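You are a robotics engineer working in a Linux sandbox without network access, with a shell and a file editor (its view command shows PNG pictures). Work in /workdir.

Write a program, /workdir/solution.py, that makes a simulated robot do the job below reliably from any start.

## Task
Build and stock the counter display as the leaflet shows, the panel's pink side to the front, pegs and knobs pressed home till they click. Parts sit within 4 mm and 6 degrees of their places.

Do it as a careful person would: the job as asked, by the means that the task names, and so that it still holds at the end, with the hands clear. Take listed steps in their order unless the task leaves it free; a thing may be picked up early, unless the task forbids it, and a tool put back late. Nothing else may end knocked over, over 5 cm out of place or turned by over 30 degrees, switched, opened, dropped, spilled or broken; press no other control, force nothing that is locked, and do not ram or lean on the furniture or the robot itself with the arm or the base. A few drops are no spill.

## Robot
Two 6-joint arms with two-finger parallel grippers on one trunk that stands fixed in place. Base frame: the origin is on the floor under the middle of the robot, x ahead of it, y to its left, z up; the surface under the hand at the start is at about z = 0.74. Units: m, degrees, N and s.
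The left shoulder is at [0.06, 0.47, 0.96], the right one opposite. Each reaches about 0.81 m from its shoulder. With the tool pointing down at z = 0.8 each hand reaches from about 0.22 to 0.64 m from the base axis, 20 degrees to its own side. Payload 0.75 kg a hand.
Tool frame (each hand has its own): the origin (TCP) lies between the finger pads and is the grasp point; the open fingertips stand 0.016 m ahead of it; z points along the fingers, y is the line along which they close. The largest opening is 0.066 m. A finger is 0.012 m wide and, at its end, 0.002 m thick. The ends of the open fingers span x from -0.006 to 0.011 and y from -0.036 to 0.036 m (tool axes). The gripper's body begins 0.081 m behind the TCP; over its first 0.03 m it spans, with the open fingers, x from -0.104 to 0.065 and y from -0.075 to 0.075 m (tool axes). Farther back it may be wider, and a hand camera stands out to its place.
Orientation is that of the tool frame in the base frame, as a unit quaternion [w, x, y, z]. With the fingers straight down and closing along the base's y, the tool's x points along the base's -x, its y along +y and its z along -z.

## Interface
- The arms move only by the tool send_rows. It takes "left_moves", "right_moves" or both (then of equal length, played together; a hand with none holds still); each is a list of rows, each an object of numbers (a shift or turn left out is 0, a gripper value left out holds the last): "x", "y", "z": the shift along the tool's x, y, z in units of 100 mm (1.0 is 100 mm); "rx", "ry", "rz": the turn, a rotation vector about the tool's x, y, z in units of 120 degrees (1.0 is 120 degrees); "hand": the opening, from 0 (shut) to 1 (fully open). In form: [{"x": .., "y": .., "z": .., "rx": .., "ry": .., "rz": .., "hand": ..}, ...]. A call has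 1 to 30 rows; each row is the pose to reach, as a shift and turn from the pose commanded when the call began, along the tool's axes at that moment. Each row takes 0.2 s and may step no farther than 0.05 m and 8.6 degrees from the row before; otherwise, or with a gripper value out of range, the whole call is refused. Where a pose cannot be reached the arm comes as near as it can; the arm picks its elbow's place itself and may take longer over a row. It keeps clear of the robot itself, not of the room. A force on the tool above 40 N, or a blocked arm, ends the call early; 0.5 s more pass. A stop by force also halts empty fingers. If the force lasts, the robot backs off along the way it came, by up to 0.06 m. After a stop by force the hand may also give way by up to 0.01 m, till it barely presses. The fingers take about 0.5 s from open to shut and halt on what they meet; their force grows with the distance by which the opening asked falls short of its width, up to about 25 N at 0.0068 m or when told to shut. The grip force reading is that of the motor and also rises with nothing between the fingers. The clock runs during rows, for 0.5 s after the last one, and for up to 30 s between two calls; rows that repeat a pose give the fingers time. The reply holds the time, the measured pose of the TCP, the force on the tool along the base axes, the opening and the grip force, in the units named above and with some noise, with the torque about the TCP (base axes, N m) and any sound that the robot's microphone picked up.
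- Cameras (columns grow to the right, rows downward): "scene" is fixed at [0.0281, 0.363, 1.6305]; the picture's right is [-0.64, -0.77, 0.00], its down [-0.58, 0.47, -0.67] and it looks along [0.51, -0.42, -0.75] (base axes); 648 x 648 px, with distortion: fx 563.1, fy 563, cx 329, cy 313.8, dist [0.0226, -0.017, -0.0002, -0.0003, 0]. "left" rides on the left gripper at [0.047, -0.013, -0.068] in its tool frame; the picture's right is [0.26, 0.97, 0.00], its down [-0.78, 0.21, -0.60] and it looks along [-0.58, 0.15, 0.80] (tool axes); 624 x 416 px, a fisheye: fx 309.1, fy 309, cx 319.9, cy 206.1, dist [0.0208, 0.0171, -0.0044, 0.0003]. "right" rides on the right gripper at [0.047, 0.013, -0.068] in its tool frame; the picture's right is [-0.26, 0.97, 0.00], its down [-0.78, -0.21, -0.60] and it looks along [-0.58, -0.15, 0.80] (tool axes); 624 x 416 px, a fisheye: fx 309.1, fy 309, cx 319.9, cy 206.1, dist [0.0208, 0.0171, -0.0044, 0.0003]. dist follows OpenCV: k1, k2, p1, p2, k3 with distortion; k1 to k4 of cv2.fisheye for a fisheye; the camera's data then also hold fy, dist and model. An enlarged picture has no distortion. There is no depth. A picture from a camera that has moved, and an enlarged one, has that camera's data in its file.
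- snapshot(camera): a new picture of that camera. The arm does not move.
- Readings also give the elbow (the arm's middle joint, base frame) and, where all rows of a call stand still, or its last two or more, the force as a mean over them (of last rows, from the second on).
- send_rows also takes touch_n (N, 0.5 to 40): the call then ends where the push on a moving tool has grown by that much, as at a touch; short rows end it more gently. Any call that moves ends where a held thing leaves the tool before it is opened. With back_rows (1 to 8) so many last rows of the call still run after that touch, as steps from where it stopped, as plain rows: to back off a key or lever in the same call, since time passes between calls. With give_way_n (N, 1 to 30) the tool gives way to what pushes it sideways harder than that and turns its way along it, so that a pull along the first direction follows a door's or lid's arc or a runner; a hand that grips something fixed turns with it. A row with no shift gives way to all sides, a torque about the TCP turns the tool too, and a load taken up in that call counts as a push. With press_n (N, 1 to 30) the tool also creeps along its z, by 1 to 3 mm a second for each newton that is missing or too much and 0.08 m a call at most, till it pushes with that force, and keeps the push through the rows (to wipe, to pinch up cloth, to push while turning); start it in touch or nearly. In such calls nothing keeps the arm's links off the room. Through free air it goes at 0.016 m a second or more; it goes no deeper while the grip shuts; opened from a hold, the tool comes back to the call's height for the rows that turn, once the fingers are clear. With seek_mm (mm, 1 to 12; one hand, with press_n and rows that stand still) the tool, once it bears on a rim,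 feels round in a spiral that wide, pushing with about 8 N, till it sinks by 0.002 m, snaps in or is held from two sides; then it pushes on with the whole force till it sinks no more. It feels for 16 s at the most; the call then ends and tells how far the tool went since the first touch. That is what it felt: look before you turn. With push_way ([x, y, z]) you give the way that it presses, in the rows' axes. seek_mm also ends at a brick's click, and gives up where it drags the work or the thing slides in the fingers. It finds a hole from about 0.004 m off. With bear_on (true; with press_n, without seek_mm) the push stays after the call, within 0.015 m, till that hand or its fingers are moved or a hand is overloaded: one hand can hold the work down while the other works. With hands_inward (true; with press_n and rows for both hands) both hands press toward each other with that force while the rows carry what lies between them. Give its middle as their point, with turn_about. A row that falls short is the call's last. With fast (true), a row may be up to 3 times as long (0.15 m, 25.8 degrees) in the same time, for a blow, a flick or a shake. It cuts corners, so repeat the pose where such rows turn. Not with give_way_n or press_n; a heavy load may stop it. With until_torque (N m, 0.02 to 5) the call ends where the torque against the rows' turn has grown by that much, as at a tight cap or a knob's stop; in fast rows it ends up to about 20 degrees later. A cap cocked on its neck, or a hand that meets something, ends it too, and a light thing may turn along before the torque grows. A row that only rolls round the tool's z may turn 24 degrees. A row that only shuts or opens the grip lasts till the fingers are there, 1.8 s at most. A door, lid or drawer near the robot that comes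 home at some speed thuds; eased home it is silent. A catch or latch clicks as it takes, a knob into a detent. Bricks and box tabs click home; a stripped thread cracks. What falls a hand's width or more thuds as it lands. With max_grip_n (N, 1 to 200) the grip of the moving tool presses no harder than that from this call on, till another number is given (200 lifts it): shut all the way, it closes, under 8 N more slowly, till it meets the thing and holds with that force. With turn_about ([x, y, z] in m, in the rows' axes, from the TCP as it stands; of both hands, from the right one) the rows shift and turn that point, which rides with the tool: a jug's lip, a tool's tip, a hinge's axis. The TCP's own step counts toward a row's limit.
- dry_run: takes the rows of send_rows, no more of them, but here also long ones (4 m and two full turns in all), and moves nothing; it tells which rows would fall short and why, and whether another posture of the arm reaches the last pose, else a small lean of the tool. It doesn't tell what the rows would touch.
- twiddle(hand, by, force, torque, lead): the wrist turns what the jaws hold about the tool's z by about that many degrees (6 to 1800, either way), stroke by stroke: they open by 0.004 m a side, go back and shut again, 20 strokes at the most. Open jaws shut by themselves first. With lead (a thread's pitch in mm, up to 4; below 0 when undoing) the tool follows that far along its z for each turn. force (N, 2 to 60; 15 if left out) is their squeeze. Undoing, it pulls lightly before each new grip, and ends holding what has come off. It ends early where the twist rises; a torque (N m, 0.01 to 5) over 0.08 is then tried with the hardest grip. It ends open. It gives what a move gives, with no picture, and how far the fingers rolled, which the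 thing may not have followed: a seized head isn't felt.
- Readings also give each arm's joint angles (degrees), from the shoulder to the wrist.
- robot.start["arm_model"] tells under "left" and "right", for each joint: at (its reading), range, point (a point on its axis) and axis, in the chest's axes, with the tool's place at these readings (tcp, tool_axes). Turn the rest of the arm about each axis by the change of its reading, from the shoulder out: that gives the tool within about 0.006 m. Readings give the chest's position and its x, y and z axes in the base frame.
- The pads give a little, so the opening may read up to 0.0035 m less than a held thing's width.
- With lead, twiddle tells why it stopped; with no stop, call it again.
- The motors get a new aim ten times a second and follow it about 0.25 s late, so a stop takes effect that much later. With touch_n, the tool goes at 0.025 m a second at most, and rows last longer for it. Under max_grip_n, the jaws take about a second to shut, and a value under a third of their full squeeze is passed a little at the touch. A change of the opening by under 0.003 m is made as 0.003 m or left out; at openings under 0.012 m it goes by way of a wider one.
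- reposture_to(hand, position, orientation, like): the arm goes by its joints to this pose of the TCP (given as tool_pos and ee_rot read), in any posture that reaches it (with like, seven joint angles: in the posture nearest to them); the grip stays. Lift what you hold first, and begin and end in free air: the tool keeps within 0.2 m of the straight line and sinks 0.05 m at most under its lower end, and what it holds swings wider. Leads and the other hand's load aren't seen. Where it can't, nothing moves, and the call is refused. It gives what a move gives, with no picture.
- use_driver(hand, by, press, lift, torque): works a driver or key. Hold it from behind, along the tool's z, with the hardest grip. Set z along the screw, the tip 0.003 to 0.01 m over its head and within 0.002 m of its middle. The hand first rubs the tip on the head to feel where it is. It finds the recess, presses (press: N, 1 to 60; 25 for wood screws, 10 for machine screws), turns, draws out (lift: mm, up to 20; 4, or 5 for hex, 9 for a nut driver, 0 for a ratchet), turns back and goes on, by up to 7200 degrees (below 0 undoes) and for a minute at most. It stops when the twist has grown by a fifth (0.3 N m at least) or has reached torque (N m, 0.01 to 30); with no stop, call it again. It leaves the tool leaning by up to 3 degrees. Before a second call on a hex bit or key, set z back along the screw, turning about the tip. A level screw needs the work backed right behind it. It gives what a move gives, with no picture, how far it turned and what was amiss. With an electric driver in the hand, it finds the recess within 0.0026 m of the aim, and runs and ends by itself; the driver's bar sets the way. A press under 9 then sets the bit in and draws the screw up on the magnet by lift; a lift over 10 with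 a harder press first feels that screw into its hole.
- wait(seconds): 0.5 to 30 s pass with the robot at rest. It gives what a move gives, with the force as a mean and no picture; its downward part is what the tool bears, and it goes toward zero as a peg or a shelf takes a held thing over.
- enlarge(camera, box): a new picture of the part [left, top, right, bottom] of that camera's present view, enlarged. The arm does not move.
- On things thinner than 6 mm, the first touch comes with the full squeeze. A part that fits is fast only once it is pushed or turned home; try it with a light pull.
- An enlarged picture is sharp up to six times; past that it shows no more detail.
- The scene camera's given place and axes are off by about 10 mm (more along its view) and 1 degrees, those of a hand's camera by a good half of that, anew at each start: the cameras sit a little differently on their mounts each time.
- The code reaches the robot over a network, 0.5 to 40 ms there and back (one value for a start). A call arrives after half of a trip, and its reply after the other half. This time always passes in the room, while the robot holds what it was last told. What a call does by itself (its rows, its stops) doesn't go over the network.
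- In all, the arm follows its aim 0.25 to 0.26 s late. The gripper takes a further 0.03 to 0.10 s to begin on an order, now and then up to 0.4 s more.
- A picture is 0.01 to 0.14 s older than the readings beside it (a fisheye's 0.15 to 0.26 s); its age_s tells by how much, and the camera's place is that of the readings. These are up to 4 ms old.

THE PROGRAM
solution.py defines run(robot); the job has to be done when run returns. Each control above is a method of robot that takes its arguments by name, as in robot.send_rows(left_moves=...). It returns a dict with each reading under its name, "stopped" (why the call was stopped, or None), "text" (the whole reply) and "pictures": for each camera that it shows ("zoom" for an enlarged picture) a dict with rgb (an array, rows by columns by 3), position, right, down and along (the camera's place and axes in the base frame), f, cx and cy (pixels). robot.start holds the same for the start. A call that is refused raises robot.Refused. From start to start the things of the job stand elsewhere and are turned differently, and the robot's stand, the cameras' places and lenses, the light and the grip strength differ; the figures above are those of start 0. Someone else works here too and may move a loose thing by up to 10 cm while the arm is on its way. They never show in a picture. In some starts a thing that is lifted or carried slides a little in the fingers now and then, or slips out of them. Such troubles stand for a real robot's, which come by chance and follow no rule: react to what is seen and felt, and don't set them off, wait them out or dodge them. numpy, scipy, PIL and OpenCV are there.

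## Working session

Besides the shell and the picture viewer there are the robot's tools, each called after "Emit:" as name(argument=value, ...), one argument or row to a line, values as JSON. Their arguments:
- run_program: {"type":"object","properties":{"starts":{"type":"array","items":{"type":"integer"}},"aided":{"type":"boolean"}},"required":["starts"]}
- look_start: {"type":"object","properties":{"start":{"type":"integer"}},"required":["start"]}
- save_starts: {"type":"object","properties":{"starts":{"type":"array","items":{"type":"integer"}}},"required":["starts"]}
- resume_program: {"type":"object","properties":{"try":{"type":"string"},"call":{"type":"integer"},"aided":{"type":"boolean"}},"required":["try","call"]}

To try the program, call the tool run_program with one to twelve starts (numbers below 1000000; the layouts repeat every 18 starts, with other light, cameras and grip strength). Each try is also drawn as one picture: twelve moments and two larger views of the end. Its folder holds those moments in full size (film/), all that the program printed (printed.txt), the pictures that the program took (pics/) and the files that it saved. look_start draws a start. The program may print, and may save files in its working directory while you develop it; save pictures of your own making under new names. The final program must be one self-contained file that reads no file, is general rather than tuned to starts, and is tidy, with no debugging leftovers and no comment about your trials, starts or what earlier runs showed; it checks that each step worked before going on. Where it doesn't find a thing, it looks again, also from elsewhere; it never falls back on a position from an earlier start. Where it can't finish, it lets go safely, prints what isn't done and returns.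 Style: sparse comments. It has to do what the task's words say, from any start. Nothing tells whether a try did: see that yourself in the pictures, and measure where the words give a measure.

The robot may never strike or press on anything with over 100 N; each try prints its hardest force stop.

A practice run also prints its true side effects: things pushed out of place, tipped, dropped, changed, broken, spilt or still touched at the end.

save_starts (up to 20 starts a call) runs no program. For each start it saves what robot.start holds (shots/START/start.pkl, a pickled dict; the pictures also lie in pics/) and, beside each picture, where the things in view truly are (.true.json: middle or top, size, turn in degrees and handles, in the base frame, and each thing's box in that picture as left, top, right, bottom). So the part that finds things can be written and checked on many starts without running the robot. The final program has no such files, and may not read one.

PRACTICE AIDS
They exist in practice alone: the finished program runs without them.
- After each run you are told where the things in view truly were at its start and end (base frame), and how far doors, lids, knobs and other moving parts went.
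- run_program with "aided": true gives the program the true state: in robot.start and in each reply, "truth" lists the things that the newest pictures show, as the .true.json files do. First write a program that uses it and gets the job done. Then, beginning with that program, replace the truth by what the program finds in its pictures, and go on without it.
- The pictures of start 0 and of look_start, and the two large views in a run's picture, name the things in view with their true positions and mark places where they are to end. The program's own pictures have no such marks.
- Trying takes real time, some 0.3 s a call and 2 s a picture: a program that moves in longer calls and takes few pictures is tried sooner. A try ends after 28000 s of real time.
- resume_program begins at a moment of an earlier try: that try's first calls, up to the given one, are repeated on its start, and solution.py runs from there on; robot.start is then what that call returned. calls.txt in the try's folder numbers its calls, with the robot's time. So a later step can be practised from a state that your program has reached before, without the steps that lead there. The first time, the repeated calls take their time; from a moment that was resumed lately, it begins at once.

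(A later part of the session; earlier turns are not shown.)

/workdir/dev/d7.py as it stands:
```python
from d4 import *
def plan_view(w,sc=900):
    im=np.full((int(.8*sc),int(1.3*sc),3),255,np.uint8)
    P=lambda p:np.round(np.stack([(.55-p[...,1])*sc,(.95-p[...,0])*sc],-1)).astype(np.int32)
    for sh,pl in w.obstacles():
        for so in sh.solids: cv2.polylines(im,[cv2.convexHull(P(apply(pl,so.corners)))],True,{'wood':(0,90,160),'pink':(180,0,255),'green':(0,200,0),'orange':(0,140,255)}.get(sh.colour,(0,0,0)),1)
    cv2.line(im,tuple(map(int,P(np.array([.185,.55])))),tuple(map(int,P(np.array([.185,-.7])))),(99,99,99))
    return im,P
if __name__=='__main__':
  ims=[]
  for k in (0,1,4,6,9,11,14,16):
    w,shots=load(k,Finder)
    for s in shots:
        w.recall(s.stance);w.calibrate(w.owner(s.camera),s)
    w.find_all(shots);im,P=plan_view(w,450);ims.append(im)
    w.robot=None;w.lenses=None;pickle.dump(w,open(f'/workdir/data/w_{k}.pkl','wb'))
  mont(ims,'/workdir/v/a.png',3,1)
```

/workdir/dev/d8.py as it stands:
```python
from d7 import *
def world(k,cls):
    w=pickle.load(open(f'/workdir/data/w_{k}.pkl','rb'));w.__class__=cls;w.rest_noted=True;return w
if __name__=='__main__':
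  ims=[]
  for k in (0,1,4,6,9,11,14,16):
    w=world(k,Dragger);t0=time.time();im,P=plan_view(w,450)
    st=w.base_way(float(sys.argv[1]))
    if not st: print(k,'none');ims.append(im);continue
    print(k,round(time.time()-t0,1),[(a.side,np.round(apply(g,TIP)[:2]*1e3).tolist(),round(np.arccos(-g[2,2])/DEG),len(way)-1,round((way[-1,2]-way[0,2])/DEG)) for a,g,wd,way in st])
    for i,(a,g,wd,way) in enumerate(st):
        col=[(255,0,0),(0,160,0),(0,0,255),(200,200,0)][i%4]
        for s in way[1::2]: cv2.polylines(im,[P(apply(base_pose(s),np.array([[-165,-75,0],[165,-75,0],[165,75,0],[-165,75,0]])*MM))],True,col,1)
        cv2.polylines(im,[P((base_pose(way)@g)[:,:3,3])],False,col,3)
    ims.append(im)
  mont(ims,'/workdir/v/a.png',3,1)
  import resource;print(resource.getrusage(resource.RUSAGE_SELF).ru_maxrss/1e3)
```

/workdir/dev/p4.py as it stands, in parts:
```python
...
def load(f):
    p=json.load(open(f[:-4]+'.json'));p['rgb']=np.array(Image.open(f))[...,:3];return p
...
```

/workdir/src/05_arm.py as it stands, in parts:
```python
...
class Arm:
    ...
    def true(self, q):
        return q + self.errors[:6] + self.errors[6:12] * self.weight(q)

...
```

```bash
cd /workdir; cat src/03_vision.py; cat dev/harness.py dev/lib.py dev/log.py dev/ed.py; cat solution.py; cat st l lg py
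```

```text
# ---------------------------------------------------------------- pictures

TABLE_COLOUR = np.array([0.795, 1.0, 0.835])
COLOURS = {  # hue and its half width, then the ranges of saturation and brightness
    "pink": (338, 15, 0.22, 0.85, 0.15, 9), "red": (357, 9, 0.55, 9, 0.15, 9),
    "orange": (21, 11, 0.62, 9, 0.35, 9), "wood": (34, 17, 0.27, 0.70, 0.10, 9),
    "yellow": (50, 11, 0.62, 9, 0.20, 9), "green": (108, 20, 0.42, 9, 0.25, 9),
    "blue": (208, 17, 0.45, 9, 0.15, 9), "purple": (268, 22, 0.38, 9, 0.12, 9),
    "table": (135, 40, 0.10, 0.40, 0.12, 9), "white": (0, 999, -9, 0.13, 0.42, 9),
    "steel": (0, 999, -9, 0.13, 0.22, 9), "black": (0, 999, -9, 0.16, -9, 9), "finger": (0, 999, -9, 9, -9, 0.26)}


def likeness(hsv, colour):
    hue, width, s0, s1, v0, v1 = COLOURS[colour]
    h, s, v = hsv[..., 0], hsv[..., 1], hsv[..., 2]
    margins = ((width - abs((h - hue + 180) % 360 - 180)) / 8, (s - s0) / 0.08, (s1 - s) / 0.08,
               (v - v0) / 0.1, (v1 - v) / 0.1)
    return np.clip(0.5 + np.min(margins, axis=0), 0, 1)


def camera_pose(picture):
    u, _, v = np.linalg.svd(np.column_stack([picture["right"], picture["down"], picture["along"]]))
    return pose(picture["position"], u @ v)


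class View:
    """One picture with its lens; points and rays are in the camera's own axes."""

    def __init__(self, picture, gain=1.0):
        self.rgb = np.minimum(picture["rgb"] * (gain / 255), np.min(gain)).astype(np.float32)
        self.height, self.width = self.rgb.shape[:2]
        self.focal = np.array([picture["f"], picture.get("fy", picture["f"])])
        self.middle = np.array([picture["cx"], picture["cy"]])
        self.fisheye = picture.get("model") == "fisheye"
        self.dist = np.asarray(picture.get("dist", np.zeros(4)), float)
        self.hsv = cv2.cvtColor(cv2.GaussianBlur(self.rgb, (0, 0), 0.8), cv2.COLOR_RGB2HSV)
        self.colour = self.likeness = None

    def reduced(self, factor):
        """The same view with pixels that are larger by the factor."""
        if factor < 1.2:
            return self
        small = copy.copy(self)
        small.rgb = cv2.resize(self.rgb, None, fx=1 / factor, fy=1 / factor, interpolation=cv2.INTER_AREA)
        small.height, small.width = small.rgb.shape[:2]
        small.focal, small.middle = self.focal / factor, (self.middle + 0.5) / factor - 0.5
        small.hsv, small.colour = cv2.cvtColor(small.rgb, cv2.COLOR_RGB2HSV), None
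        return small

    def _bend(self, radius):
        k = self.dist
        if self.fisheye:
            t2 = radius ** 2
            return radius * (1 + t2 * (k[0] + t2 * (k[1] + t2 * (k[2] + t2 * k[3]))))
        r2 = np.minimum(radius ** 2, 2.5)
        return radius * (1 + r2 * (k[0] + r2 * k[1]))

    def project(self, points):
        side = np.maximum(norm(points[..., :2]), 1e-12)
        depth = points[..., 2]
        radius = np.minimum(np.arctan2(side, depth), 1.6) if self.fisheye else side / np.maximum(depth, 1e-4)
        return points[..., :2] * (self._bend(radius) / side)[..., None] * self.focal + self.middle

    def rays(self, pixels):
        flat = (np.asarray(pixels, float) - self.middle) / self.focal
        bent = np.maximum(norm(flat), 1e-12)
        radius = bent
        for _ in range(5):
            radius = radius * bent / self._bend(radius)
        angle = radius if self.fisheye else np.arctan(radius)
        return np.concatenate([flat * (np.sin(angle) / bent)[..., None], np.cos(angle)[..., None]], -1)

    def shows(self, pixels, border=3):
        inside = ((pixels >= border) & (pixels <= [self.width - 1 - border, self.height - 1 - border])).all(-1)
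        return inside & (norm(pixels - self.middle) < 1.08 * self.focal[0]) if self.fisheye else inside

    def like(self, colour):
        if colour != self.colour:
            self.colour, self.likeness = colour, likeness(self.hsv, colour).astype(np.float32)
        return self.likeness

    def layers(self, colour, shiny, levels, window):
        """Likeness, its slope and the colour slope's tensor in a window, at blurs that double with the level."""
        image = np.dstack([self.like(colour)[window], np.sqrt(self.rgb[window])])
        for _ in range(levels + 1):
            blurred = cv2.GaussianBlur(image, (0, 0), 1.0)
            if shiny:
                blurred[..., 1:] = 2 * (blurred - cv2.GaussianBlur(image, (0, 0), 2.0))[..., 1:]
            gx, gy = (cv2.Sobel(blurred, cv2.CV_32F, *order) * 0.375 for order in ((1, 0), (0, 1)))
            tensor = [np.einsum("ijk,ijk->ij", a[..., 1:], b[..., 1:]) for a, b in ((gx, gx), (gx, gy), (gy, gy))]
            yield np.dstack([cv2.dilate(blurred[..., 0], np.ones((3, 3))), gx[..., 0], gy[..., 0]] + tensor)
            image = cv2.pyrDown(image)

    def sample(self, image, pixels):
        pixels = pixels.astype(np.float32)
        return cv2.remap(image, pixels[..., 0], pixels[..., 1], cv2.INTER_LINEAR, borderMode=cv2.BORDER_REPLICATE)


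class Sight:
    """The edges of a shape that a view should show, if the shape lies at `place` before the camera."""

    def __init__(self, view, shape, place, hidden, most=420):
        self.view, self.shape = view, shape
        eye = inv(place)[:3, 3]
        marks, groups = shape.outline(eye)
        to_eye = unit(eye - marks[:, 0])
        facing = (marks[:, 2:] * to_eye[:, None]).sum(-1) > 0
        pixels = view.project(apply(place, marks[:, 0]))
        keep = np.flatnonzero(facing.any(1) & view.shows(pixels) & (norm(np.cross(marks[:, 1], to_eye)) > 0.15))
        step = 3.0
        while True:
            cells = np.column_stack([groups[keep], pixels[keep] // step])
            keep = keep[np.unique(cells, axis=0, return_index=True)[1]]
            if len(keep) <= 1.5 * most:
                break
            step *= 1.5
        lifted = marks[keep, 0] + 4e-4 * unit(marks[keep, 2] + marks[keep, 3])
        covered = hidden(apply(place, lifted))
        for solid in shape.solids:
            covered |= solid.blocks(lifted, eye)
        keep = keep[~covered]
        self.marks, self.groups, self.border = marks[keep], groups[keep], ~facing[keep].all(1)
        self.index = keep
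        self.move(place)

    def move(self, place):
        """Pixels, outward normals and how the pixels follow a twist of the shape."""
        point, tangent, first, second = self.marks.transpose(1, 0, 2)
        self.pixels = self.view.project(apply(place, point))
        slope = np.stack([self.view.project(apply(place, point + 1e-5 * e)) - self.pixels for e in np.eye(3)], -1) / 1e-5
        self.along = unit((slope @ tangent[..., None])[..., 0])
        self.normals = self.along[:, ::-1] * [1, -1]
        outward = (slope @ (first + second)[..., None])[..., 0]
        self.normals *= np.where((outward * self.normals).sum(1) < 0, -1, 1)[:, None]
        self.follow = np.concatenate([slope, np.cross(point[:, None], slope)], -1)
        self.across = (self.normals[:, None] @ self.follow)[:, 0]

    def search(self, spread, by_colour):
        """The twist, of those that `spread` allows, that best lays the edges on the picture."""
        values, vectors = np.linalg.eigh(spread)
        root = vectors * np.sqrt(np.maximum(values, 1e-14))
        some = RNG.permutation(len(self.pixels))[:170]
        follow, across = self.follow[some] @ root, self.across[some] @ root
        nx, ny = self.normals[some].T
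        weights = np.array([0 * nx, -nx * self.border[some], -ny * self.border[some]], np.float32).T
        squares = np.array([nx * nx, 2 * nx * ny, ny * ny], np.float32).T
        scatter = 1.3 * np.sqrt((across ** 2).sum(1).mean())
        if scatter < 1.5:
            return np.zeros(6)
        guesses = np.vstack([np.zeros(6), 1.3 * RNG.normal(size=(1400, 6))])
        level = int(np.clip(np.log2(max(scatter, 1) / 2.2), 0, 5))
        low = np.maximum(self.pixels.min(0) - 4 * scatter - 8, 0).astype(int)
        high = (self.pixels.max(0) + 4 * scatter + 8).astype(int)
        shiny = self.shape.shiny
        pyramid = list(self.view.layers(self.shape.colour, shiny, level, np.s_[low[1]:high[1], low[0]:high[0]]))
        for level in [level] + [k for k in range(level, -1, -1) for _ in range(2)]:
            layers = pyramid[level]
            moved = (guesses @ follow.reshape(-1, 6).T).reshape(len(guesses), -1, 2)
            at = np.rint((self.pixels[some] - low + moved) / 2 ** level).astype(int)
            got = layers[np.clip(at[..., 1], 0, layers.shape[0] - 1), np.clip(at[..., 0], 0, layers.shape[1] - 1)]
            sharp = np.maximum((got[..., 3:] * squares).sum(-1), 0)
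            sharp *= sharp / (got[..., 3] + got[..., 5] + 1e-6)
            score = by_colour * (level > 1 or not shiny) * np.clip((got[..., :3] * weights).sum(-1), -0.3, 0.8) \
                + np.maximum(0.3 + 0.7 * got[..., 0], shiny) * np.sqrt(sharp) / (np.sqrt(sharp) + 0.07)
            best = guesses[np.argsort(0.003 * (guesses ** 2).sum(1) - score.mean(1))[:24]]
            blur = np.linalg.inv(np.eye(6) * 3 + across.T @ across / len(some) * 6 / (1.1 * 2 ** level) ** 2)
            noise = RNG.multivariate_normal(np.zeros(6), blur + 0.15 * np.cov(best.T), 600, method="eigh")
            guesses = np.vstack([best, best[RNG.integers(0, 24, 600)] + noise])
        return root @ best[0]

    def measure(self, reach):
        """For each mark, how far the nearest clear edge lies along its normal, and how clear it is."""
        steps = np.arange(-reach - 1.5, reach + 1.6, 0.5)
        line = self.pixels[:, None] + steps[:, None] * self.normals[:, None]
        colour = np.mean([self.view.sample(self.view.rgb, line + k * self.along[:, None]) for k in (-1.5, 0, 1.5)], 0)
        change = colour[:, 4:] - colour[:, :-4]
        abrupt = 2 * (unit(change) * (change - cv2.GaussianBlur(change, (0, 1), 4.0))).sum(-1).clip(0)
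        contrast = (abrupt if self.shape.shiny else norm(change)) / (0.25 + colour.mean((1, 2)))[:, None]
        peak = (contrast[:, 1:-1] >= contrast[:, :-2]) & (contrast[:, 1:-1] > contrast[:, 2:])
        steps = steps[3:-3]
        pick = np.argmax(peak * np.sqrt(contrast[:, 1:-1]) * np.exp(-0.5 * (steps / reach) ** 2), axis=1)
        rows = np.arange(len(pick))
        a, b, c = (contrast[rows, pick + k] for k in range(3))
        found = steps[pick] + 0.25 * np.clip((c - a) / (2 * b - a - c + 1e-9), -1, 1)
        sides = self.pixels[:, None] + (found[:, None] + [-4, -2, 2])[..., None] * self.normals[:, None]
        own = self.view.sample(self.view.like(self.shape.colour), sides)
        own = np.maximum(own[:, :2].max(1), own[:, 2] * ~self.border).clip(0.7 * self.shape.shiny)
        return found, peak[rows, pick] * np.clip((b - 0.035) / 0.09, 0, 1) * (0.25 + 0.75 * own)


def match(view, shape, place, spread, hidden):
    """Fits a shape to a view. Gives the evidence on its twist (matrix, vector), the share of its
    edges that the picture bears out, and their number."""
    sight, best = Sight(view, shape, place, hidden), None
    for by_colour in (0.7, 0.0) * (1 + shape.shiny) if len(sight.pixels) >= 12 else ():
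        found = polish(view, shape, place, spread, hidden, sight.search(spread, by_colour))
        if found and (not best or found[2] > best[2] + 0.05 * (not shape.shiny)):
            best = found
        if not best or not 0.3 < best[2] < 0.75 + 0.1 * shape.shiny:
            break
    return best


def polish(view, shape, place, spread, hidden, twist):
    sight = Sight(view, shape, place @ nudge(twist), hidden)
    if len(sight.pixels) < 12:
        return None
    _, group, counts = np.unique(sight.groups, return_inverse=True, return_counts=True)
    variance = (0.35 ** 2 + (0.1 * MM * norm(sight.across[:, :3])) ** 2) * (1 + counts[group] / 4)
    halo = 0.0  # bright things look a little larger
    for reach, scale in ((4, 2.0), (3, 1.2), (2, 0.8), (2, 0.6)):
        found, clear = sight.measure(reach)
        rows = np.column_stack([sight.across, sight.border])
        wanted = found + sight.across @ twist
        for _ in range(3):
            miss = wanted - rows @ np.r_[twist, halo]
            weight = clear / (1 + (miss / scale) ** 2) ** 1.5 / variance
            h, g = rows.T @ (rows * weight[:, None]), rows.T @ (weight * wanted)
            h[6, 6] += 1 / 0.3 ** 2
            info, pull = h[:6, :6] - np.outer(h[6, :6], h[6, :6]) / h[6, 6], g[:6] - h[6, :6] * g[6] / h[6, 6]
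            twist = spread @ np.linalg.solve(np.eye(6) + info @ spread, pull)
            halo = (g[6] - h[6, :6] @ twist) / h[6, 6]
        sight.move(place @ nudge(twist))
    good = np.minimum(2 * clear, 1) * (abs(miss) < 1.2)
    sight.good = good
    return info, pull, good.mean(), good.sum(), twist, sight

from lib import *
import lib,os,traceback
from log import Logged
def fmt(v,k=1): return '['+' '.join('%.*f'%(k,x) for x in np.ravel(v))+']'
def twist(t): return fmt(t[:3]/MM)+fmt(t[3:]/DEG)
lib.fmt=fmt;lib.twist=twist
def dev(cls):
    class Dev(cls):
        quiet=False
        def identify(s,*a,**k):
            s.quiet=True
            try: return cls.identify(s,*a,**k)
            finally: s.quiet=False
        def send(s,arm,commands,hand=None,**o):
            import inspect
            q0,c0=arm.joints,arm.refine(arm.joints,arm.command);r=cls.send(s,arm,commands,hand,**o)
            with open('moves.pkl','ab') as f: pickle.dump((s.robot.n+s.robot.before,arm.side,[x.function for x in inspect.stack(0)[1:4]],q0,c0,np.array(commands),arm.joints,arm.weight(arm.joints),r,arm.load and arm.load.name,arm.drift,arm.stick),f)
            return r
        def study(s,shot,body,least=.5):
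            if s.quiet: return cls.study(s,shot,body,least)
            before=inv(shot.camera.pose)@body.pose;got=[];old=lib.match
            def spy(*a):
                r=old(*a);got.append(r);return r
            lib.match=spy
            try: r=cls.study(s,shot,body,least)
            finally: lib.match=old
            n=s.robot.n+s.robot.before;os.makedirs('ov',exist_ok=True)
            if not hasattr(shot,'im'): shot.im=(np.clip(shot.view.rgb,0,1)[...,::-1]**.8*255).astype(np.uint8).copy();shot.name='ov/%04d_%03d_%s.jpg'%(n,len(os.listdir('ov')),shot.camera.name[0])
            if got and got[0]:
                sg=got[0][5];k=shot.view.focal[0]/sg.view.focal[0]
                for u,g in zip((sg.pixels+.5)*k-.5,sg.good):
                    cv2.circle(shot.im,(int(round(u[0])),int(round(u[1]))),1,(0,255,0) if g>.4 else (0,0,255),-1)
                s.robot.note('   see',shot.name[3:-4],body.name,'%.2f %d'%r,twist(got[0][4]))
            else: s.robot.note('   see',shot.name[3:-4],body.name,'out of sight')
            cv2.imwrite(shot.name,shot.im,[cv2.IMWRITE_JPEG_QUALITY,92]);return r
    return Dev
def checkpoint(job,name):
    r=job.robot;job.robot=None;c=job.__class__;job.__class__=Finder
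    for k,v in job.lenses.items():
        v.rgb=v.hsv=v.likeness=v.colour=None
    with open(name+'.pkl','wb') as f: pickle.dump((job,r.n+r.before),f)
    job.robot=r;job.__class__=c;r.note('CHECKPOINT',name,r.n+r.before)
def reshape(job):
    fresh={'base':base_shape,'panel':panel_shape,'header':header_shape,'post':post_shape,'peg':peg_shape,'knob':knob_shape if job.knobs[0].parent else ball_shape}
    for b in job.things:
        kind=b.name.split()[-1]
        b.shape=fresh[kind]() if kind in fresh else (card_shape if kind=='card' else tub_shape)(b.name.split()[0]);b.beads=b.shape.beads()
    for a in job.arms:
        a.palm=palm_beads(a.sign)
        for k,v in (('stick',np.zeros(6)),('way_out',None),('opening',.04),('held_width',a.width)):
            if not hasattr(a,k): setattr(a,k,v)
    for b in job.fixtures: b.shape.shiny=False
    for b,n in zip(job.fixtures,('sheet rack','post rack','card rack','peg rack','knob rack')):
        if b.name=='rack': b.name=n
        if b.name=='peg rack': b.shape=rack_shape(84,13,12)
    if job.panel.parent is None and job.panel.position[0]>.7 and abs(job.panel.pose[0,2]+.03)>.03:
        h=job.header.pose;job.panel.put(standing(*apply(h,(0,.053,0))[:2],h[2,3]-.05,bearing(h[:3,0]))@turn(2*DEG*X)@pose(.132*Z),level(1,.3,.5,.5),job.header);job.panel.attach(None)
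    if hasattr(job,'prepare'): job.prepare()
def begin(robot,cls,resume=None):
    robot=Logged(robot);lib.print=robot.note;cls=dev(cls)
    if resume is None: return cls(robot)
    job,n=pickle.load(open('/workdir/runs/'+resume+'.pkl','rb'));job.__class__=cls;job.robot=robot;robot.before=n;robot.n=0
    reshape(job);return job
def where(job,bodies=None):
    print(' '.join('%s%s'%(b.name[:5],np.round(b.position,3).tolist()) for b in bodies or job.things).replace(', ',','))
def gather(job,arm,target,dirs,radii,bodies,out,near=.11,far=.2):
    for d in dirs:
        d=unit(d)
        try: job.travel(arm,job.vantage(arm,[target],lambda ways:8*ways@d,near,far,skip=bodies),hand=OPENING)
        except Trouble as e: print(e);continue
        for r in radii:
            p=job.picture(arm.camera,None if r is None else target,r)
            out.append((p,job.gains[arm.side],[inv(arm.camera.pose)@b.pose for b in bodies],arm.camera.pose))
    return out

def which(robot,names):
    """the checkpoint whose joints are those of this start"""
    def far(n):
        job=pickle.load(open('/workdir/runs/'+n+'.pkl','rb'))[0]
        return sum(abs(np.delete(robot.start[a.side+'_joint angles'],2)*DEG*a.mirror-a.joints).sum() for a in job.arms)
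    return min(names,key=far)
def steps(job,todo):
    for name,f,*a in todo:
        name=name.replace(' ','');job.robot.note('STEP',name,'t=%s'%job.robot.last.get('t'),time.strftime('%H:%M:%S'))
        try: job.persist(f,*a)
        except Exception:
            job.robot.note(traceback.format_exc());print('FAILED',name,traceback.format_exc().splitlines()[-1]);return False
        checkpoint(job,name)
    return True
def remaining(job,after):
    todo=job.steps();return todo[[t[0].replace(' ','') for t in todo].index(after.split('/')[-1])+1:]
def peeking(w):
    def tr(name):
        p=w.robot.snapshot(camera='scene');return str([[v for k,v in t.items() if k in('centre','yaw','tilt','foot_top_z')] for t in p.get('truth',[]) if name in t['name']])
    w.__class__.peek=lambda s,name:tr(name)
import glob,pickle,sys,time,json
sys.path.insert(0,'/workdir')
for _f in sorted(glob.glob('/workdir/src/*.py')): exec(compile(open(_f).read(),_f,'exec'))
np.set_printoptions(precision=4,suppress=True,linewidth=170)
from mont import mont
def campose(p):
    u,_,v=np.linalg.svd(np.column_stack([p['right'],p['down'],p['along']]));return pose(p['position'],u@v)
def overlay(view,sights,sc=1):
    im=cv2.resize((np.clip(view.rgb,0,1)[...,::-1]*255).astype(np.uint8),None,fx=sc,fy=sc,interpolation=cv2.INTER_CUBIC)
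    for s in sights:
        g=getattr(s,'good',np.ones(len(s.pixels)))
        for u,k in zip(s.pixels,g):
            x,y=np.round((u+.5)*sc-.5).astype(int)
            if 0<=x<im.shape[1]-1 and 0<=y<im.shape[0]-1: im[y:y+1+(sc>1),x:x+1+(sc>1)]=(0,255,0) if k>.4 else (0,0,255)
    return im
def refine(builder,p0,sd,groups,iters=8,reach=(6,4,3,3,2,2,2,2),verbose=True):
    """groups: dict(place,spread,shots=[(view,pre,arg,hidden)]); builder(p,arg)->list of (shape,local pose)"""
    names=list(p0);p=np.array([p0[k] for k in names],float);pi=p.copy();n=len(p);sd=np.array([sd.get(k,sd['*']) for k in names])
    for g in groups: g.setdefault('tw',np.zeros(6))
    for it in range(iters):
        rc=reach[min(it,len(reach)-1)];cache={}
        def built(arg):
            if arg not in cache: cache[arg]=[builder(dict(zip(names,p+(1e-3*np.eye(n)[k] if k>=0 else 0))),arg) for k in range(-1,n)]
            return cache[arg]
        N=n+6*len(groups);H=np.zeros((N,N));b=np.zeros(N);H[:n,:n]=np.diag(1/sd**2);b[:n]=(pi-p)/sd**2;rs=[]
        for gi,g in enumerate(groups):
            sl=np.r_[np.arange(n),n+6*gi+np.arange(6)];Pi=np.linalg.inv(g['spread']);H[np.ix_(sl[n:],sl[n:])]+=Pi;b[sl[n:]]-=Pi@g['tw'];g['sights']=[];g['res']=[]
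            for view,pre,arg,hidden in g['shots']:
                B=built(arg);ss=[]
                for j,(sh,loc) in enumerate(B[0]):
                    place=pre@g['place']@nudge(g['tw'])@loc
                    def hid(pts):
                        h=hidden(pts)
                        for k,(s2,l2) in enumerate(B[0]):
                            if k!=j:
                                I=inv(pre@g['place']@nudge(g['tw'])@l2)
                                for so in s2.solids: h|=so.blocks(apply(I,pts),I[:3,3])
                        return h
                    s=Sight(view,sh,place,hid)
                    if len(s.pixels)<8: continue
                    f,c=s.measure(rc);eye=inv(place)[:3,3];base=s.marks[:,0];Jp=np.zeros((len(f),n))
                    for k in range(n):
                        s2,l2=B[k+1][j];m=s2.outline(eye)[0]
                        if len(m)!=len(sh.outline(eye)[0]): continue
                        d=(apply(inv(loc)@l2,m[s.index,0])-base)/1e-3
                        if abs(d).max()>.02: continue
                        Jp[:,k]=(s.across[:,:3]*d).sum(1)
                    A=np.column_stack([Jp,s.across@adjoint(inv(loc))])
                    _,gr,cn=np.unique(s.groups,return_inverse=True,return_counts=True)
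                    w=c/(1+(f/(rc*.4))**2)**1.5/(.35**2*(1+cn[gr]/4))
                    H[np.ix_(sl,sl)]+=A.T@(A*w[:,None]);b[sl]+=A.T@(w*f);s.good=np.minimum(2*c,1)*(abs(f)<1);ss.append(s);rs.append(f[c>.4]);g['res'].append(f[c>.4])
                g['sights'].append(ss)
        d=np.linalg.solve(H,b);p+=d[:n]
        for gi,g in enumerate(groups): g['tw']=g['tw']+d[n+6*gi:n+6*gi+6];g['H']=H[n+6*gi:n+6*gi+6,n+6*gi:n+6*gi+6]
        r=np.concatenate(rs)
        if verbose: print(it,'med|r| %.3f in1 %.2f'%(np.median(abs(r)),(abs(r)<1).mean()),len(r))
    C=np.linalg.inv(H)
    print(' '.join('%s=%.2f(%.2f)'%(k,v,np.sqrt(C[i,i])) for i,(k,v) in enumerate(zip(names,p))))
    return dict(zip(names,p))
nothing=lambda pts:np.zeros(len(pts),bool)
def qpose(r,side): q=r[side+'_ee_rot'];return pose(r[side+'_tool_pos'],Rotation.from_quat([q[1],q[2],q[3],q[0]]).as_matrix())
def gain_of(ps):
    c=[]
    for p in ps:
        v=View(p);g=np.stack(np.meshgrid(np.arange(.3,.7,.01),np.arange(-.5,.4,.01),[.74]),-1).reshape(-1,3)
        u=v.project(apply(inv(campose(p)),g));u=u[v.shows(u)].astype(int);k=v.rgb[u[:,1],u[:,0]];k=k[(k[:,1]>k[:,0]*1.05)&(k[:,1]>.2)];c.append(k/k[:,1:2])
    return TABLE_COLOUR/np.median(np.concatenate(c),0)
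def rectify(view,place,us,vs,sc,step=10,gam=1,lab=1):
    """place: plane frame in camera; picture of the plane (u right, v up), mm"""
    U,V=np.meshgrid(np.arange(us[0],us[1],1/sc),np.arange(vs[1],vs[0],-1/sc))
    px=view.project(apply(place,np.stack([U,V,0*U],-1)*MM)).astype(np.float32)
    im=(255*np.clip(cv2.remap(view.rgb,px[...,0],px[...,1],cv2.INTER_CUBIC),0,1)[...,::-1]**gam).astype(np.uint8).copy();g=im.copy()
    for u in range(-(-us[0]//step)*step,us[1],step):
        x=int((u-us[0])*sc);cv2.line(g,(x,0),(x,9999),(255,255,0) if u else (0,0,255),1)
        if u%(step*lab)==0: cv2.putText(im,str(u),(x+1,10),0,.35,(0,255,255));cv2.putText(g,str(u),(x+1,10),0,.35,(0,255,255))
    for v in range(-(-vs[0]//step)*step,vs[1],step):
        y=int((vs[1]-v)*sc);cv2.line(g,(0,y),(9999,y),(255,255,0) if v else (0,0,255),1)
        if v%(step*lab)==0: cv2.putText(im,str(v),(1,y-1),0,.35,(0,255,255));cv2.putText(g,str(v),(1,y-1),0,.35,(0,255,255))
    return cv2.addWeighted(im,.7,g,.3,0)
import time,pickle
class Logged:
    """dev wrapper: writes every reply's unusual lines to log.txt"""
    def __init__(s,robot,name='log.txt'):
        s.r=robot;s.start=robot.start;s.Refused=robot.Refused;s.f=open(name,'w');s.n=0;s.before=0;s.last=robot.start
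    def note(s,*a): print(*a,file=s.f,flush=True)
    def __getattr__(s,k):
        fn=getattr(s.r,k)
        def call(**kw):
            try: r=fn(**kw)
            except s.Refused as e:
                s.note('   REFUSED',k,e);raise
            s.n+=1
            if 'left_tool_pos' in r: s.last=r
            usual=('t:','left_','right_','chest ','left joints allow','right joints allow')
            odd=[l for l in r.get('text','').splitlines() if l.strip() and not l.startswith(usual)] if k not in('snapshot','enlarge') else []
            d={a:(len(b) if a.endswith('moves') else b) for a,b in kw.items() if a not in('position','orientation','like')}
            side=[x for x in('left','right') if x+'_moves' in kw or kw.get('hand')==x]
            rd=' '.join(f"{r[x+'_tool_pos']} F{r.get(x+'_mean force',r[x+'_wrist_force'])} w{r[x+'_grip_width']} g{r[x+'_grasp_force']}" for x in side if x+'_tool_pos' in r)
            s.note(f'#{s.n+s.before}',k,d,rd,*odd)
            return r
        return call
def sub(p,*pairs):
    p='/workdir/src/'+p if not p.startswith('/') else p
    s=open(p).read()
    for a,b in pairs:
        assert s.count(a)==1,(p,s.count(a),a)
        s=s.replace(a,b)
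    open(p,'w').write(s)
def swap(p,start,end,new):
    p='/workdir/src/'+p;s=open(p).read()
    a=s.index(start);b=s.index(end,a+1) if end else len(s)
    open(p,'w').write(s[:a]+new+s[b:])
import sys; sys.path.insert(0,'/workdir/dev')
from harness import *
def run(robot):
    w=begin(robot,Builder);lib.TRIES=3
    print(steps(w,w.steps()))
#!/bin/bash
# st run : troubles per start
cd /workdir; for d in runs/$1*; do echo "== $d $(tail -1 $d/printed.txt | cut -c1-150) | $(grep STEP $d/log.txt | tail -1) calls $(grep -c '^#' $d/log.txt)"; grep -v "^#\|^  \|^GRASP\|^LEG\|^CHECK\|^Traceback\|^$" $d/log.txt | awk '/^STEP/{s=$2;next}{print "   " s ": " $0}' | cut -c1-140; grep "stopped\|REFUSED\|slip\|thud\|left the\|leaves" $d/log.txt | sed 's/send_rows //; s/_moves//; s/(the readings.*//' | cut -c1-210 | head -${2:-5}; done
#!/bin/bash
cd /workdir; ./lg $1 | grep -v "^  File\|^    [a-z~^]\|^  *[~^]\|see \|^#.*[0-9]$" | cut -c1-${2:-200}
#!/bin/bash
# lg run [from] [n]
cat /workdir/runs/$1*/log.txt | sed 's/send_rows //; s/_moves//; s/stops so far: [0-9]*, the hardest at [0-9]* N//; s/(the readings are from after the stop); the commanded pose is now the measured one//; s/np.float32//g' | grep -v "snapshot\|enlarge" | cut -c1-230
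#!/bin/bash
cd /workdir/dev; PYTHONPATH=/workdir/dev:$PYTHONPATH exec python3 "$@"
```

```bash
cd /workdir; ./st 066 3; ./l 066_start21 | tail -20
```

```text
== runs/066_start18 False | STEP placingthebase t=48.1 01:50:11 calls 90
   placingthebase: the knob is not where it was
   placingthebase: the fingers missed the knob
   placingthebase: the fingers missed the knob
   placingthebase: lib.Trouble: the fingers missed the knob
== runs/066_start19 False | STEP purplecard t=1044.9 02:07:37 calls 734
   panel: the left arm was stopped on its way
   peg2: the peg does not click
   peg2: the peg does not click
   purplecard: the purple card is not where it was
   purplecard: no way to hold the purple card
   purplecard: no way to hold the purple card
   purplecard: lib.NoHold: no way to hold the purple card
   REFUSED reposture_to it found no way there; nothing moved
#166 {'left': 1} [0.728, 0.2155, 0.8978] F[3.3, 1.1, 1.9] w0.0078 g33.5 stops so far: 1, the hardest at 40 N stopped in row 1 (left hand): the force on the tool passed its limit at 40 N 
#173 {'left': 20} [0.7046, 0.207, 0.9402] F[-28.7, 7.8, -3.3] w0.0043 g32.9 stops so far: 2, the hardest at 40 N stopped in row 3 (left hand): the force on the tool passed its limit at 40 N 
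== runs/066_start21 False | STEP findingtheparts t=0.0 01:49:00 calls 48
   findingtheparts: AttributeError: 'Shot' object has no attribute 'place'
== runs/066_start22 False | STEP peg1 t=428.0 01:55:35 calls 320
   peg1: the peg is not where it was
   peg1: no way to hold the peg
   peg1: no way to hold the peg
   peg1: lib.NoHold: no way to hold the peg
#208 {'left': 1} [0.7299, 0.2019, 0.8865] F[-31.6, 8.0, -0.5] w0.009 g28.1 stops so far: 1, the hardest at 40 N stopped in row 1 (left hand): the force on the tool passed its limit at 40 N 
#211 {'left': 1} [0.7273, 0.2045, 0.8854] F[-33.5, 7.5, -1.8] w0.0085 g27.4 stops so far: 2, the hardest at 40 N stopped in row 1 (left hand): the force on the tool passed its limit at 40 N 
#213 {'left': 1} [0.7287, 0.2034, 0.8899] F[-34.3, 7.4, -0.9] w0.0087 g28.7 stops so far: 3, the hardest at 40 N stopped in row 1 (left hand): the force on the tool passed its limit at 40 N 
== runs/066_start27 False | STEP yellowcard t=1057.2 02:06:55 calls 742
   redcard: the red card is not where it was
   redcard: the red card is not where it was
   yellowcard: the yellow card is not where it was
   yellowcard: the yellow card is not where it was
   yellowcard: the yellow card is not where it was
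   yellowcard: lib.Lost: the yellow card is not where it was
#67 {'left': 8} [0.2658, 0.2556, 0.7744] F[0.4, -0.7, 6.3] w0.0257 g32.2 stops so far: 1, the hardest at 41 N stopped in row 6 (left hand): the force on the tool passed its limit at 41 N 
== runs/066_start29 False | STEP panel t=304.4 01:53:50 calls 258
   panel: the panel did not come up
   panel: the panel is not where it was
   panel: the left arm was stopped on its way
   panel: lib.Trouble: the left arm was stopped on its way
#203 {'left': 1} [0.7287, 0.2007, 0.874] F[23.1, -6.2, 1.2] w0.0117 g15.9 stops so far: 1, the hardest at 40 N stopped in row 1 (left hand): the force on the tool passed its limit at 40 N 
#206 {'left': 1} [0.728, 0.2049, 0.8786] F[-8.1, 1.9, 0.2] w0.0111 g14.0 stops so far: 2, the hardest at 40 N stopped in row 1 (left hand): the force on the tool passed its limit at 40 N 
#258 {'left': 23} [0.7051, 0.2081, 0.9076] F[1.4, 0.1, -1.3] w0.0044 g22.7 stops so far: 3, the hardest at 40 N stopped in row 3 (left hand): the force on the tool passed its limit at 40 N 
== runs/066_start32 False | STEP yellowcard t=755.9 02:01:54 calls 536
   yellowcard: the yellow card is not where it was
   yellowcard: the yellow card is not where it was
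   yellowcard: the yellow card is not where it was
   yellowcard: lib.Lost: the yellow card is not where it was
#165 {'left': 1} [0.7312, 0.1919, 0.8728] F[-4.7, 2.2, -0.6] w0.0112 g32.8 stops so far: 1, the hardest at 40 N stopped in row 1 (left hand): the force on the tool passed its limit at 40 N 
#169 {'left': 1} [0.7275, 0.192, 0.8745] F[-5.9, 1.7, -0.7] w0.0102 g32.8 stops so far: 2, the hardest at 40 N stopped in row 1 (left hand): the force on the tool passed its limit at 40 N 
#172 {'left': 1} [0.7201, 0.1946, 0.8793] F[-6.7, 3.3, 2.2] w0.0087 g32.8 stops so far: 3, the hardest at 40 N stopped in row 1 (left hand): the force on the tool passed its limit at 40 N 
== runs/066_start34 False | STEP peg4 t=843.7 02:03:02 calls 704
   rightpost: the post does not go home
   peg2: the peg does not click
   peg4: the peg is not where it was
   peg4: not found: peg
   peg4: no way to hold the peg
   peg4: lib.NoHold: no way to hold the peg
#258 {'left': 1} [0.7366, 0.2512, 0.8762] F[-19.5, 4.1, -0.1] w0.0103 g26.5 stops so far: 1, the hardest at 40 N stopped in row 1 (left hand): the force on the tool passed its limit at 40 N 
#260 {'left': 1} [0.737, 0.251, 0.8771] F[-17.5, 3.8, 0.2] w0.0101 g26.9 stops so far: 2, the hardest at 40 N stopped in row 1 (left hand): the force on the tool passed its limit at 40 N 
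#606 {'left': 1} [0.4131, -0.0552, 0.8855] F[-18.5, 16.8, -1.7] w0.0 g0.0 stops so far: 3, the hardest at 40 N stopped in row 1 (left hand): the force on the tool passed its limit at 40 N 
STEP findingtheparts t=0.0 01:49:00
Traceback (most recent call last):
AttributeError: 'Shot' object has no attribute 'place'
```

```bash
cd /workdir; ls runs/066_start21 runs/066_start21/pics | head -60; cat runs/066_start21/printed.txt | cut -c1-1500; cat dev/dry.py dev/d9.py
```

```text
runs/066_start21:
calls.txt
film
film.png
log.txt
moves.pkl
pics
printed.txt
solution.py

runs/066_start21/pics:
000_left.json
000_left.png
000_right.json
000_right.png
000_scene.json
000_scene.png
006_left.json
006_left.png
008_left.json
008_left.png
011_left.json
011_left.png
013_left.json
013_left.png
016_left.json
016_left.png
020_right.json
020_right.png
022_right.json
022_right.png
025_right.json
025_right.png
027_right.json
027_right.png
030_right.json
030_right.png
035_left.json
035_left.png
038_left.json
038_left.png
040_left.json
040_left.png
043_left.json
043_left.png
045_left.json
045_left.png
049_right.json
049_right.png
052_right.json
052_right.png
054_right.json
054_right.png
057_right.json
057_right.png
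059_right.json
059_right.png
FAILED findingtheparts AttributeError: 'Shot' object has no attribute 'place'
False
from d9 import *
from harness import fmt,twist,reshape,where
import traceback,lib
def dry(cls):
    class Dry(cls):
        rows=0;calls=0;pics=0;worst=9
        def send(s,arm,commands,hand=None,**o):
            s.calls+=1;s.rows+=len(commands)
            if hand is not None: arm.width=hand if hand>0 else getattr(s,'_thick',.01)
            return True
        def follow(s,arm,path,*a,**k):
            cls.follow(s,arm,path,*a,**k);arm.drift*=0;arm.joints=np.array(path[-1]);arm.command=arm.flange(arm.rest(arm.joints));return True
        def ease(s,arm,goal,*a,**k): arm.joints=arm.solve(goal)[0];s.calls+=1;return True
        def press(s,*a): return True
        def resume(s,arm): arm.calls=0
        def settle(s,arm,goal,*a,**k): arm.joints=arm.solve(goal)[0];return True
        def shoot(s,camera,target=None,radius=None): s.pics+=1;return Shot(None,camera,s.arms)
        def study(s,shot,body,least=.5): return .9,100
        def clasp(s,arm,body,grasp,thickness,*a,**k): s._thick=thickness;return cls.clasp(s,arm,body,grasp,thickness,*a,**k)
    return Dry
def dry_world(k,cls):
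    w=world(k,dry(cls));reshape(w);lib.print=lambda *a,**k:None
    for a in w.arms: a.joints=a.solve(aim((0.27,0.45*a.sign,1.07),0,5*DEG))[0]
    return w
def cp(name,cls):
    job,n=pickle.load(open('/workdir/runs/'+name+'.pkl','rb'));job.__class__=dry(cls);reshape(job)
    lib.print=lambda *a,**k:print(*a) if str(a[0]).startswith(('GRASP','no ','the ')) else None
    return job
from d8 import *
def synth(k,cls):
    """world 16 (for 16) or 1 with the loose things put where layout k has them"""
    w=world(16 if k==16 else 1,cls);T=truth(k)
    for t in T:
        if t['name']=='display base': w.base.local=standing(*t['centre'][:2],.774,t['yaw']*DEG)
    for b in w.tubs:
        for t in T:
            if 'tub' in t['name'] and b.name.split()[0] in t['name']: b.local=pose(np.add(t['centre'],[0,0,.021]))
    ks=[t for t in T if 'knob' in t['name']]
    for b,t in zip(w.knobs,ks): b.local=pose(t['centre'])
    w.fixtures[-1].local=w.fixtures[-1].local.copy();w.fixtures[-1].local[0,3]=.78
    return w
if __name__=='__main__':
  ims=[]
  for k in range(18):
    w=synth(k,Dragger);im,P=plan_view(w,330);T=truth(k)
    st=w.base_way(.4)
    print(k,np.round(w.base_state()/[1,1,DEG],2),[(t['centre'][:2],t['tilt']) for t in T if 'knob' in t['name']],st and [(a.side[0],np.round(apply(g,TIP)[:2]*1e3).tolist(),round(np.arccos(-g[2,2])/DEG),len(way)-1) for a,g,wd,way in st])
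    for i,(a,g,wd,way) in enumerate(st or []):
        col=[(255,0,0),(0,160,0),(0,0,255),(200,200,0)][i%4]
        for s in way[1::2]: cv2.polylines(im,[P(apply(base_pose(s),np.array([[-165,-75,0],[165,-75,0],[165,75,0],[-165,75,0]])*MM))],True,col,1)
        cv2.polylines(im,[P((base_pose(way)@g)[:,:3,3])],False,col,3)
    ims.append(im)
  mont(ims,'/workdir/v/a.png',4,1)
```

```bash
cd /workdir; cat dev/d8.py | head -40; ls dev; ls shots | tr '\n' ' '; cat mont.py; python3 - <<'E'
import json
for k in (3,21):
    try:
        T=json.load(open(f'/workdir/shots/{k}/pics/000_scene.true.json'))
        print(k,[(t['name'],t.get('centre'),t.get('tilt')) for t in (T if isinstance(T,list) else T['things']) if 'tub' in t['name'] or 'knob' in t['name'] or 'base' in t['name']])
    except Exception as e: print(e)
E
```

```text
from d7 import *
def world(k,cls):
    w=pickle.load(open(f'/workdir/data/w_{k}.pkl','rb'));w.__class__=cls;w.rest_noted=True;return w
if __name__=='__main__':
  ims=[]
  for k in (0,1,4,6,9,11,14,16):
    w=world(k,Dragger);t0=time.time();im,P=plan_view(w,450)
    st=w.base_way(float(sys.argv[1]))
    if not st: print(k,'none');ims.append(im);continue
    print(k,round(time.time()-t0,1),[(a.side,np.round(apply(g,TIP)[:2]*1e3).tolist(),round(np.arccos(-g[2,2])/DEG),len(way)-1,round((way[-1,2]-way[0,2])/DEG)) for a,g,wd,way in st])
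    for i,(a,g,wd,way) in enumerate(st):
        col=[(255,0,0),(0,160,0),(0,0,255),(200,200,0)][i%4]
        for s in way[1::2]: cv2.polylines(im,[P(apply(base_pose(s),np.array([[-165,-75,0],[165,-75,0],[165,75,0],[-165,75,0]])*MM))],True,col,1)
        cv2.polylines(im,[P((base_pose(way)@g)[:,:3,3])],False,col,3)
    ims.append(im)
  mont(ims,'/workdir/v/a.png',3,1)
  import resource;print(resource.getrusage(resource.RUSAGE_SELF).ru_maxrss/1e3)
__pycache__
an0.py
an1.py
an2.py
an3.py
an4.py
c1.py
d1.py
d2.py
d3.py
d4.py
d5.py
d6.py
d7.py
d8.py
d9.py
dry.py
e1.py
ed.py
f1.py
f2.py
f3.py
h1.py
h2.py
harness.py
k0.py
k2.py
k3.py
kn.py
lib.py
log.py
m0.py
m1.py
m2.py
m3.py
m4.py
mv.py
off.py
p1.py
p2.py
p3.py
p4.py
p5.py
p6.py
r1.py
r2.py
r3.py
r4.py
r5.py
s1.py
t1.py
t10.py
t2.py
t3.py
t4.py
t5.py
t6.py
t7.py
t8.py
t9.py
0 1 10 11 12 13 14 15 16 17 2 3 4 5 6 7 8 9 import sys,cv2,numpy as np
def mont(files,out,cols,scale=1.0,labels=None):
    ims=[cv2.imread(f) if isinstance(f,str) else f for f in files]
    ims=[cv2.resize(i,None,fx=scale,fy=scale,interpolation=cv2.INTER_AREA if scale<1 else cv2.INTER_CUBIC) for i in ims]
    h=max(i.shape[0] for i in ims);w=max(i.shape[1] for i in ims)
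    rows=(len(ims)+cols-1)//cols
    o=np.zeros((rows*h,cols*w,3),np.uint8)
    for k,i in enumerate(ims):
        y,x=(k//cols)*h,(k%cols)*w
        o[y:y+i.shape[0],x:x+i.shape[1]]=i
        t=labels[k] if labels else (files[k][-22:] if isinstance(files[k],str) else str(k))
        cv2.putText(o,t,(x+3,y+14),0,0.45,(0,255,255),1)
    cv2.imwrite(out,o)
if __name__=='__main__':
    mont(sys.argv[4:],sys.argv[1],int(sys.argv[2]),float(sys.argv[3]))
3 [('display base', [0.566, -0.106, 0.757], 0), ('black elastics tub', [0.41, -0.153, 0.761], 0), ('orange elastics tub', [0.589, 0.129, 0.761], 0), ('green elastics tub', [0.328, -0.154, 0.761], 0), ('pink post knob', [0.46, 0.248, 0.76], 0), ('pink post knob', [0.361, 0.002, 0.752], 0)]
[Errno 2] No such file or directory: '/workdir/shots/21/pics/000_scene.true.json'
```

```bash
cd /workdir; cat dev/off.py dev/d7.py dev/f3.py | cut -c1-220; python3 mont.py v/a.png 3 0.6 runs/066_start21/pics/0{06,08,11,13,16}_left.png runs/066_start21/pics/0{20,22,25,27,30}_right.png
```

```text
from lib import *
class R: pass
def truth(k):
    out={}
    for f in glob.glob(f'/workdir/shots/{k}/pics/*.true.json'):
        for t in json.load(open(f))['things']:
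            c=t.get('middle',t.get('centre'));out[(t['name'],tuple(np.round(c,2)))]=t
    return list(out.values())
def load(k,cls=None):
    r=R();r.start,out=pickle.load(open(f'/workdir/data/sv_{k}.pkl','rb'));w=(cls or Watcher)(r)
    cams={'scene':w.scene,'left':w.left.camera,'right':w.right.camera}
    for n,c in cams.items(): w.balance(c,[p for m,p,_ in out if m==n])
    shots=[]
    for n,p,st in out[2:]:
        s=Shot(View(p,w.gains[n]),cams[n],w.arms);s.stance=st;shots.append(s)
    return w,shots
def show(ch,sc=1): return cv2.resize(cv2.cvtColor((255*np.clip(ch,0,1))[::-1,::-1].astype(np.uint8),cv2.COLOR_GRAY2BGR),None,fx=sc,fy=sc)
from d4 import *
def plan_view(w,sc=900):
    im=np.full((int(.8*sc),int(1.3*sc),3),255,np.uint8)
    P=lambda p:np.round(np.stack([(.55-p[...,1])*sc,(.95-p[...,0])*sc],-1)).astype(np.int32)
    for sh,pl in w.obstacles():
        for so in sh.solids: cv2.polylines(im,[cv2.convexHull(P(apply(pl,so.corners)))],True,{'wood':(0,90,160),'pink':(180,0,255),'green':(0,200,0),'orange':(0,140,255)}.get(sh.colour,(0,0,0)),1)
    cv2.line(im,tuple(map(int,P(np.array([.185,.55])))),tuple(map(int,P(np.array([.185,-.7])))),(99,99,99))
    return im,P
if __name__=='__main__':
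  ims=[]
  for k in (0,1,4,6,9,11,14,16):
    w,shots=load(k,Finder)
    for s in shots:
        w.recall(s.stance);w.calibrate(w.owner(s.camera),s)
    w.find_all(shots);im,P=plan_view(w,450);ims.append(im)
    w.robot=None;w.lenses=None;pickle.dump(w,open(f'/workdir/data/w_{k}.pkl','wb'))
  mont(ims,'/workdir/v/a.png',3,1)
from lib import *
import k0
from scipy.optimize import least_squares
out=pickle.load(open('/workdir/data/loc2.pkl','rb'))
for t,tag in(('a',10438),('b',10208)):
  start=pickle.load(open(f'/workdir/data/loc_{tag}.pkl','rb'))[1]
  for c in('left','right'):
    k=k0.Kin(start,c);D=[o for o in out if o[0]==t and o[1]==c]
    rows=[]
    for o in D:
        T=o[5][c]['pose'];q=k.ik(T,o[5][c]['q'])[0];g=k0.grav(k,q);Jm=k.jac(q);Cr,Cf,H=o[2:5]
        # twist at the camera, camera axes
        A=adjoint(inv(Cr)@pose(T[:3,3]))@Jm
        qc=k.ik(o[6][c=='right'],q)[0]
        rows.append((A,g,offset(Cr,Cf),np.linalg.inv(H)*4+np.diag(np.r_[[.0003]*3,[.001]*3]**2),q,qc-q,T,Cr))
    def fit(name,feat,sds,show=False):
        As=[];ys=[];raw=[]
        for A,g,y,S,q,e,T,Cr in rows:
            M=np.hstack([np.eye(6),adjoint(inv(Cr))[:,:3]]+[A*f for f in feat(g,q,e)]);Wm=np.linalg.inv(np.linalg.cholesky(S));As.append(Wm@M);ys.append(Wm@y);raw.append((M,y,adjoint(inv(T)@Cr),S))
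        sd=np.r_[.003,.003,.006,[.006]*3,[.0005]*3,np.repeat(sds,6)];w=np.ones(len(As))
        for it in range(6):
            Hh=np.diag(1/sd**2)+sum(wi*a.T@a for wi,a in zip(w,As));x=np.linalg.solve(Hh,sum(wi*a.T@y for wi,a,y in zip(w,As,ys)));chi=np.array([np.sum((y-a@x)**2) for a,y in zip(As,ys)]);w=1/(1+chi/20)
        r=np.array([Ad@(y-M@x) for M,y,Ad,S in raw]);print(t,c,name,'chi med %.1f'%np.median(chi),'tcp res mm',np.percentile(norm(r[:,:3]),[50,80]).round(4)*1e3,'deg',(np.percentile(norm(r[:,3:]),[50,80])/DEG).round(2))
        if show: print('   mount',x[:3]*1e3,x[3:6]/DEG);print((x[9:].reshape(-1,6)/DEG).round(2))
    one=np.ones(6)
    fit('off',lambda g,q,e:[one],[.03])
    fit('off+g',lambda g,q,e:[one,g],[.03,.1])
    fit('off+g+sgn',lambda g,q,e:[one,g,np.tanh(g/.01)],[.03,.1,.01],True)
    fit('off+g+sgn+q',lambda g,q,e:[one,g,np.tanh(g/.01),q-k.at],[.03,.1,.01,.01])
    fit('off+g+sgn+e',lambda g,q,e:[one,g,np.tanh(g/.01),e],[.03,.1,.01,.5])
```

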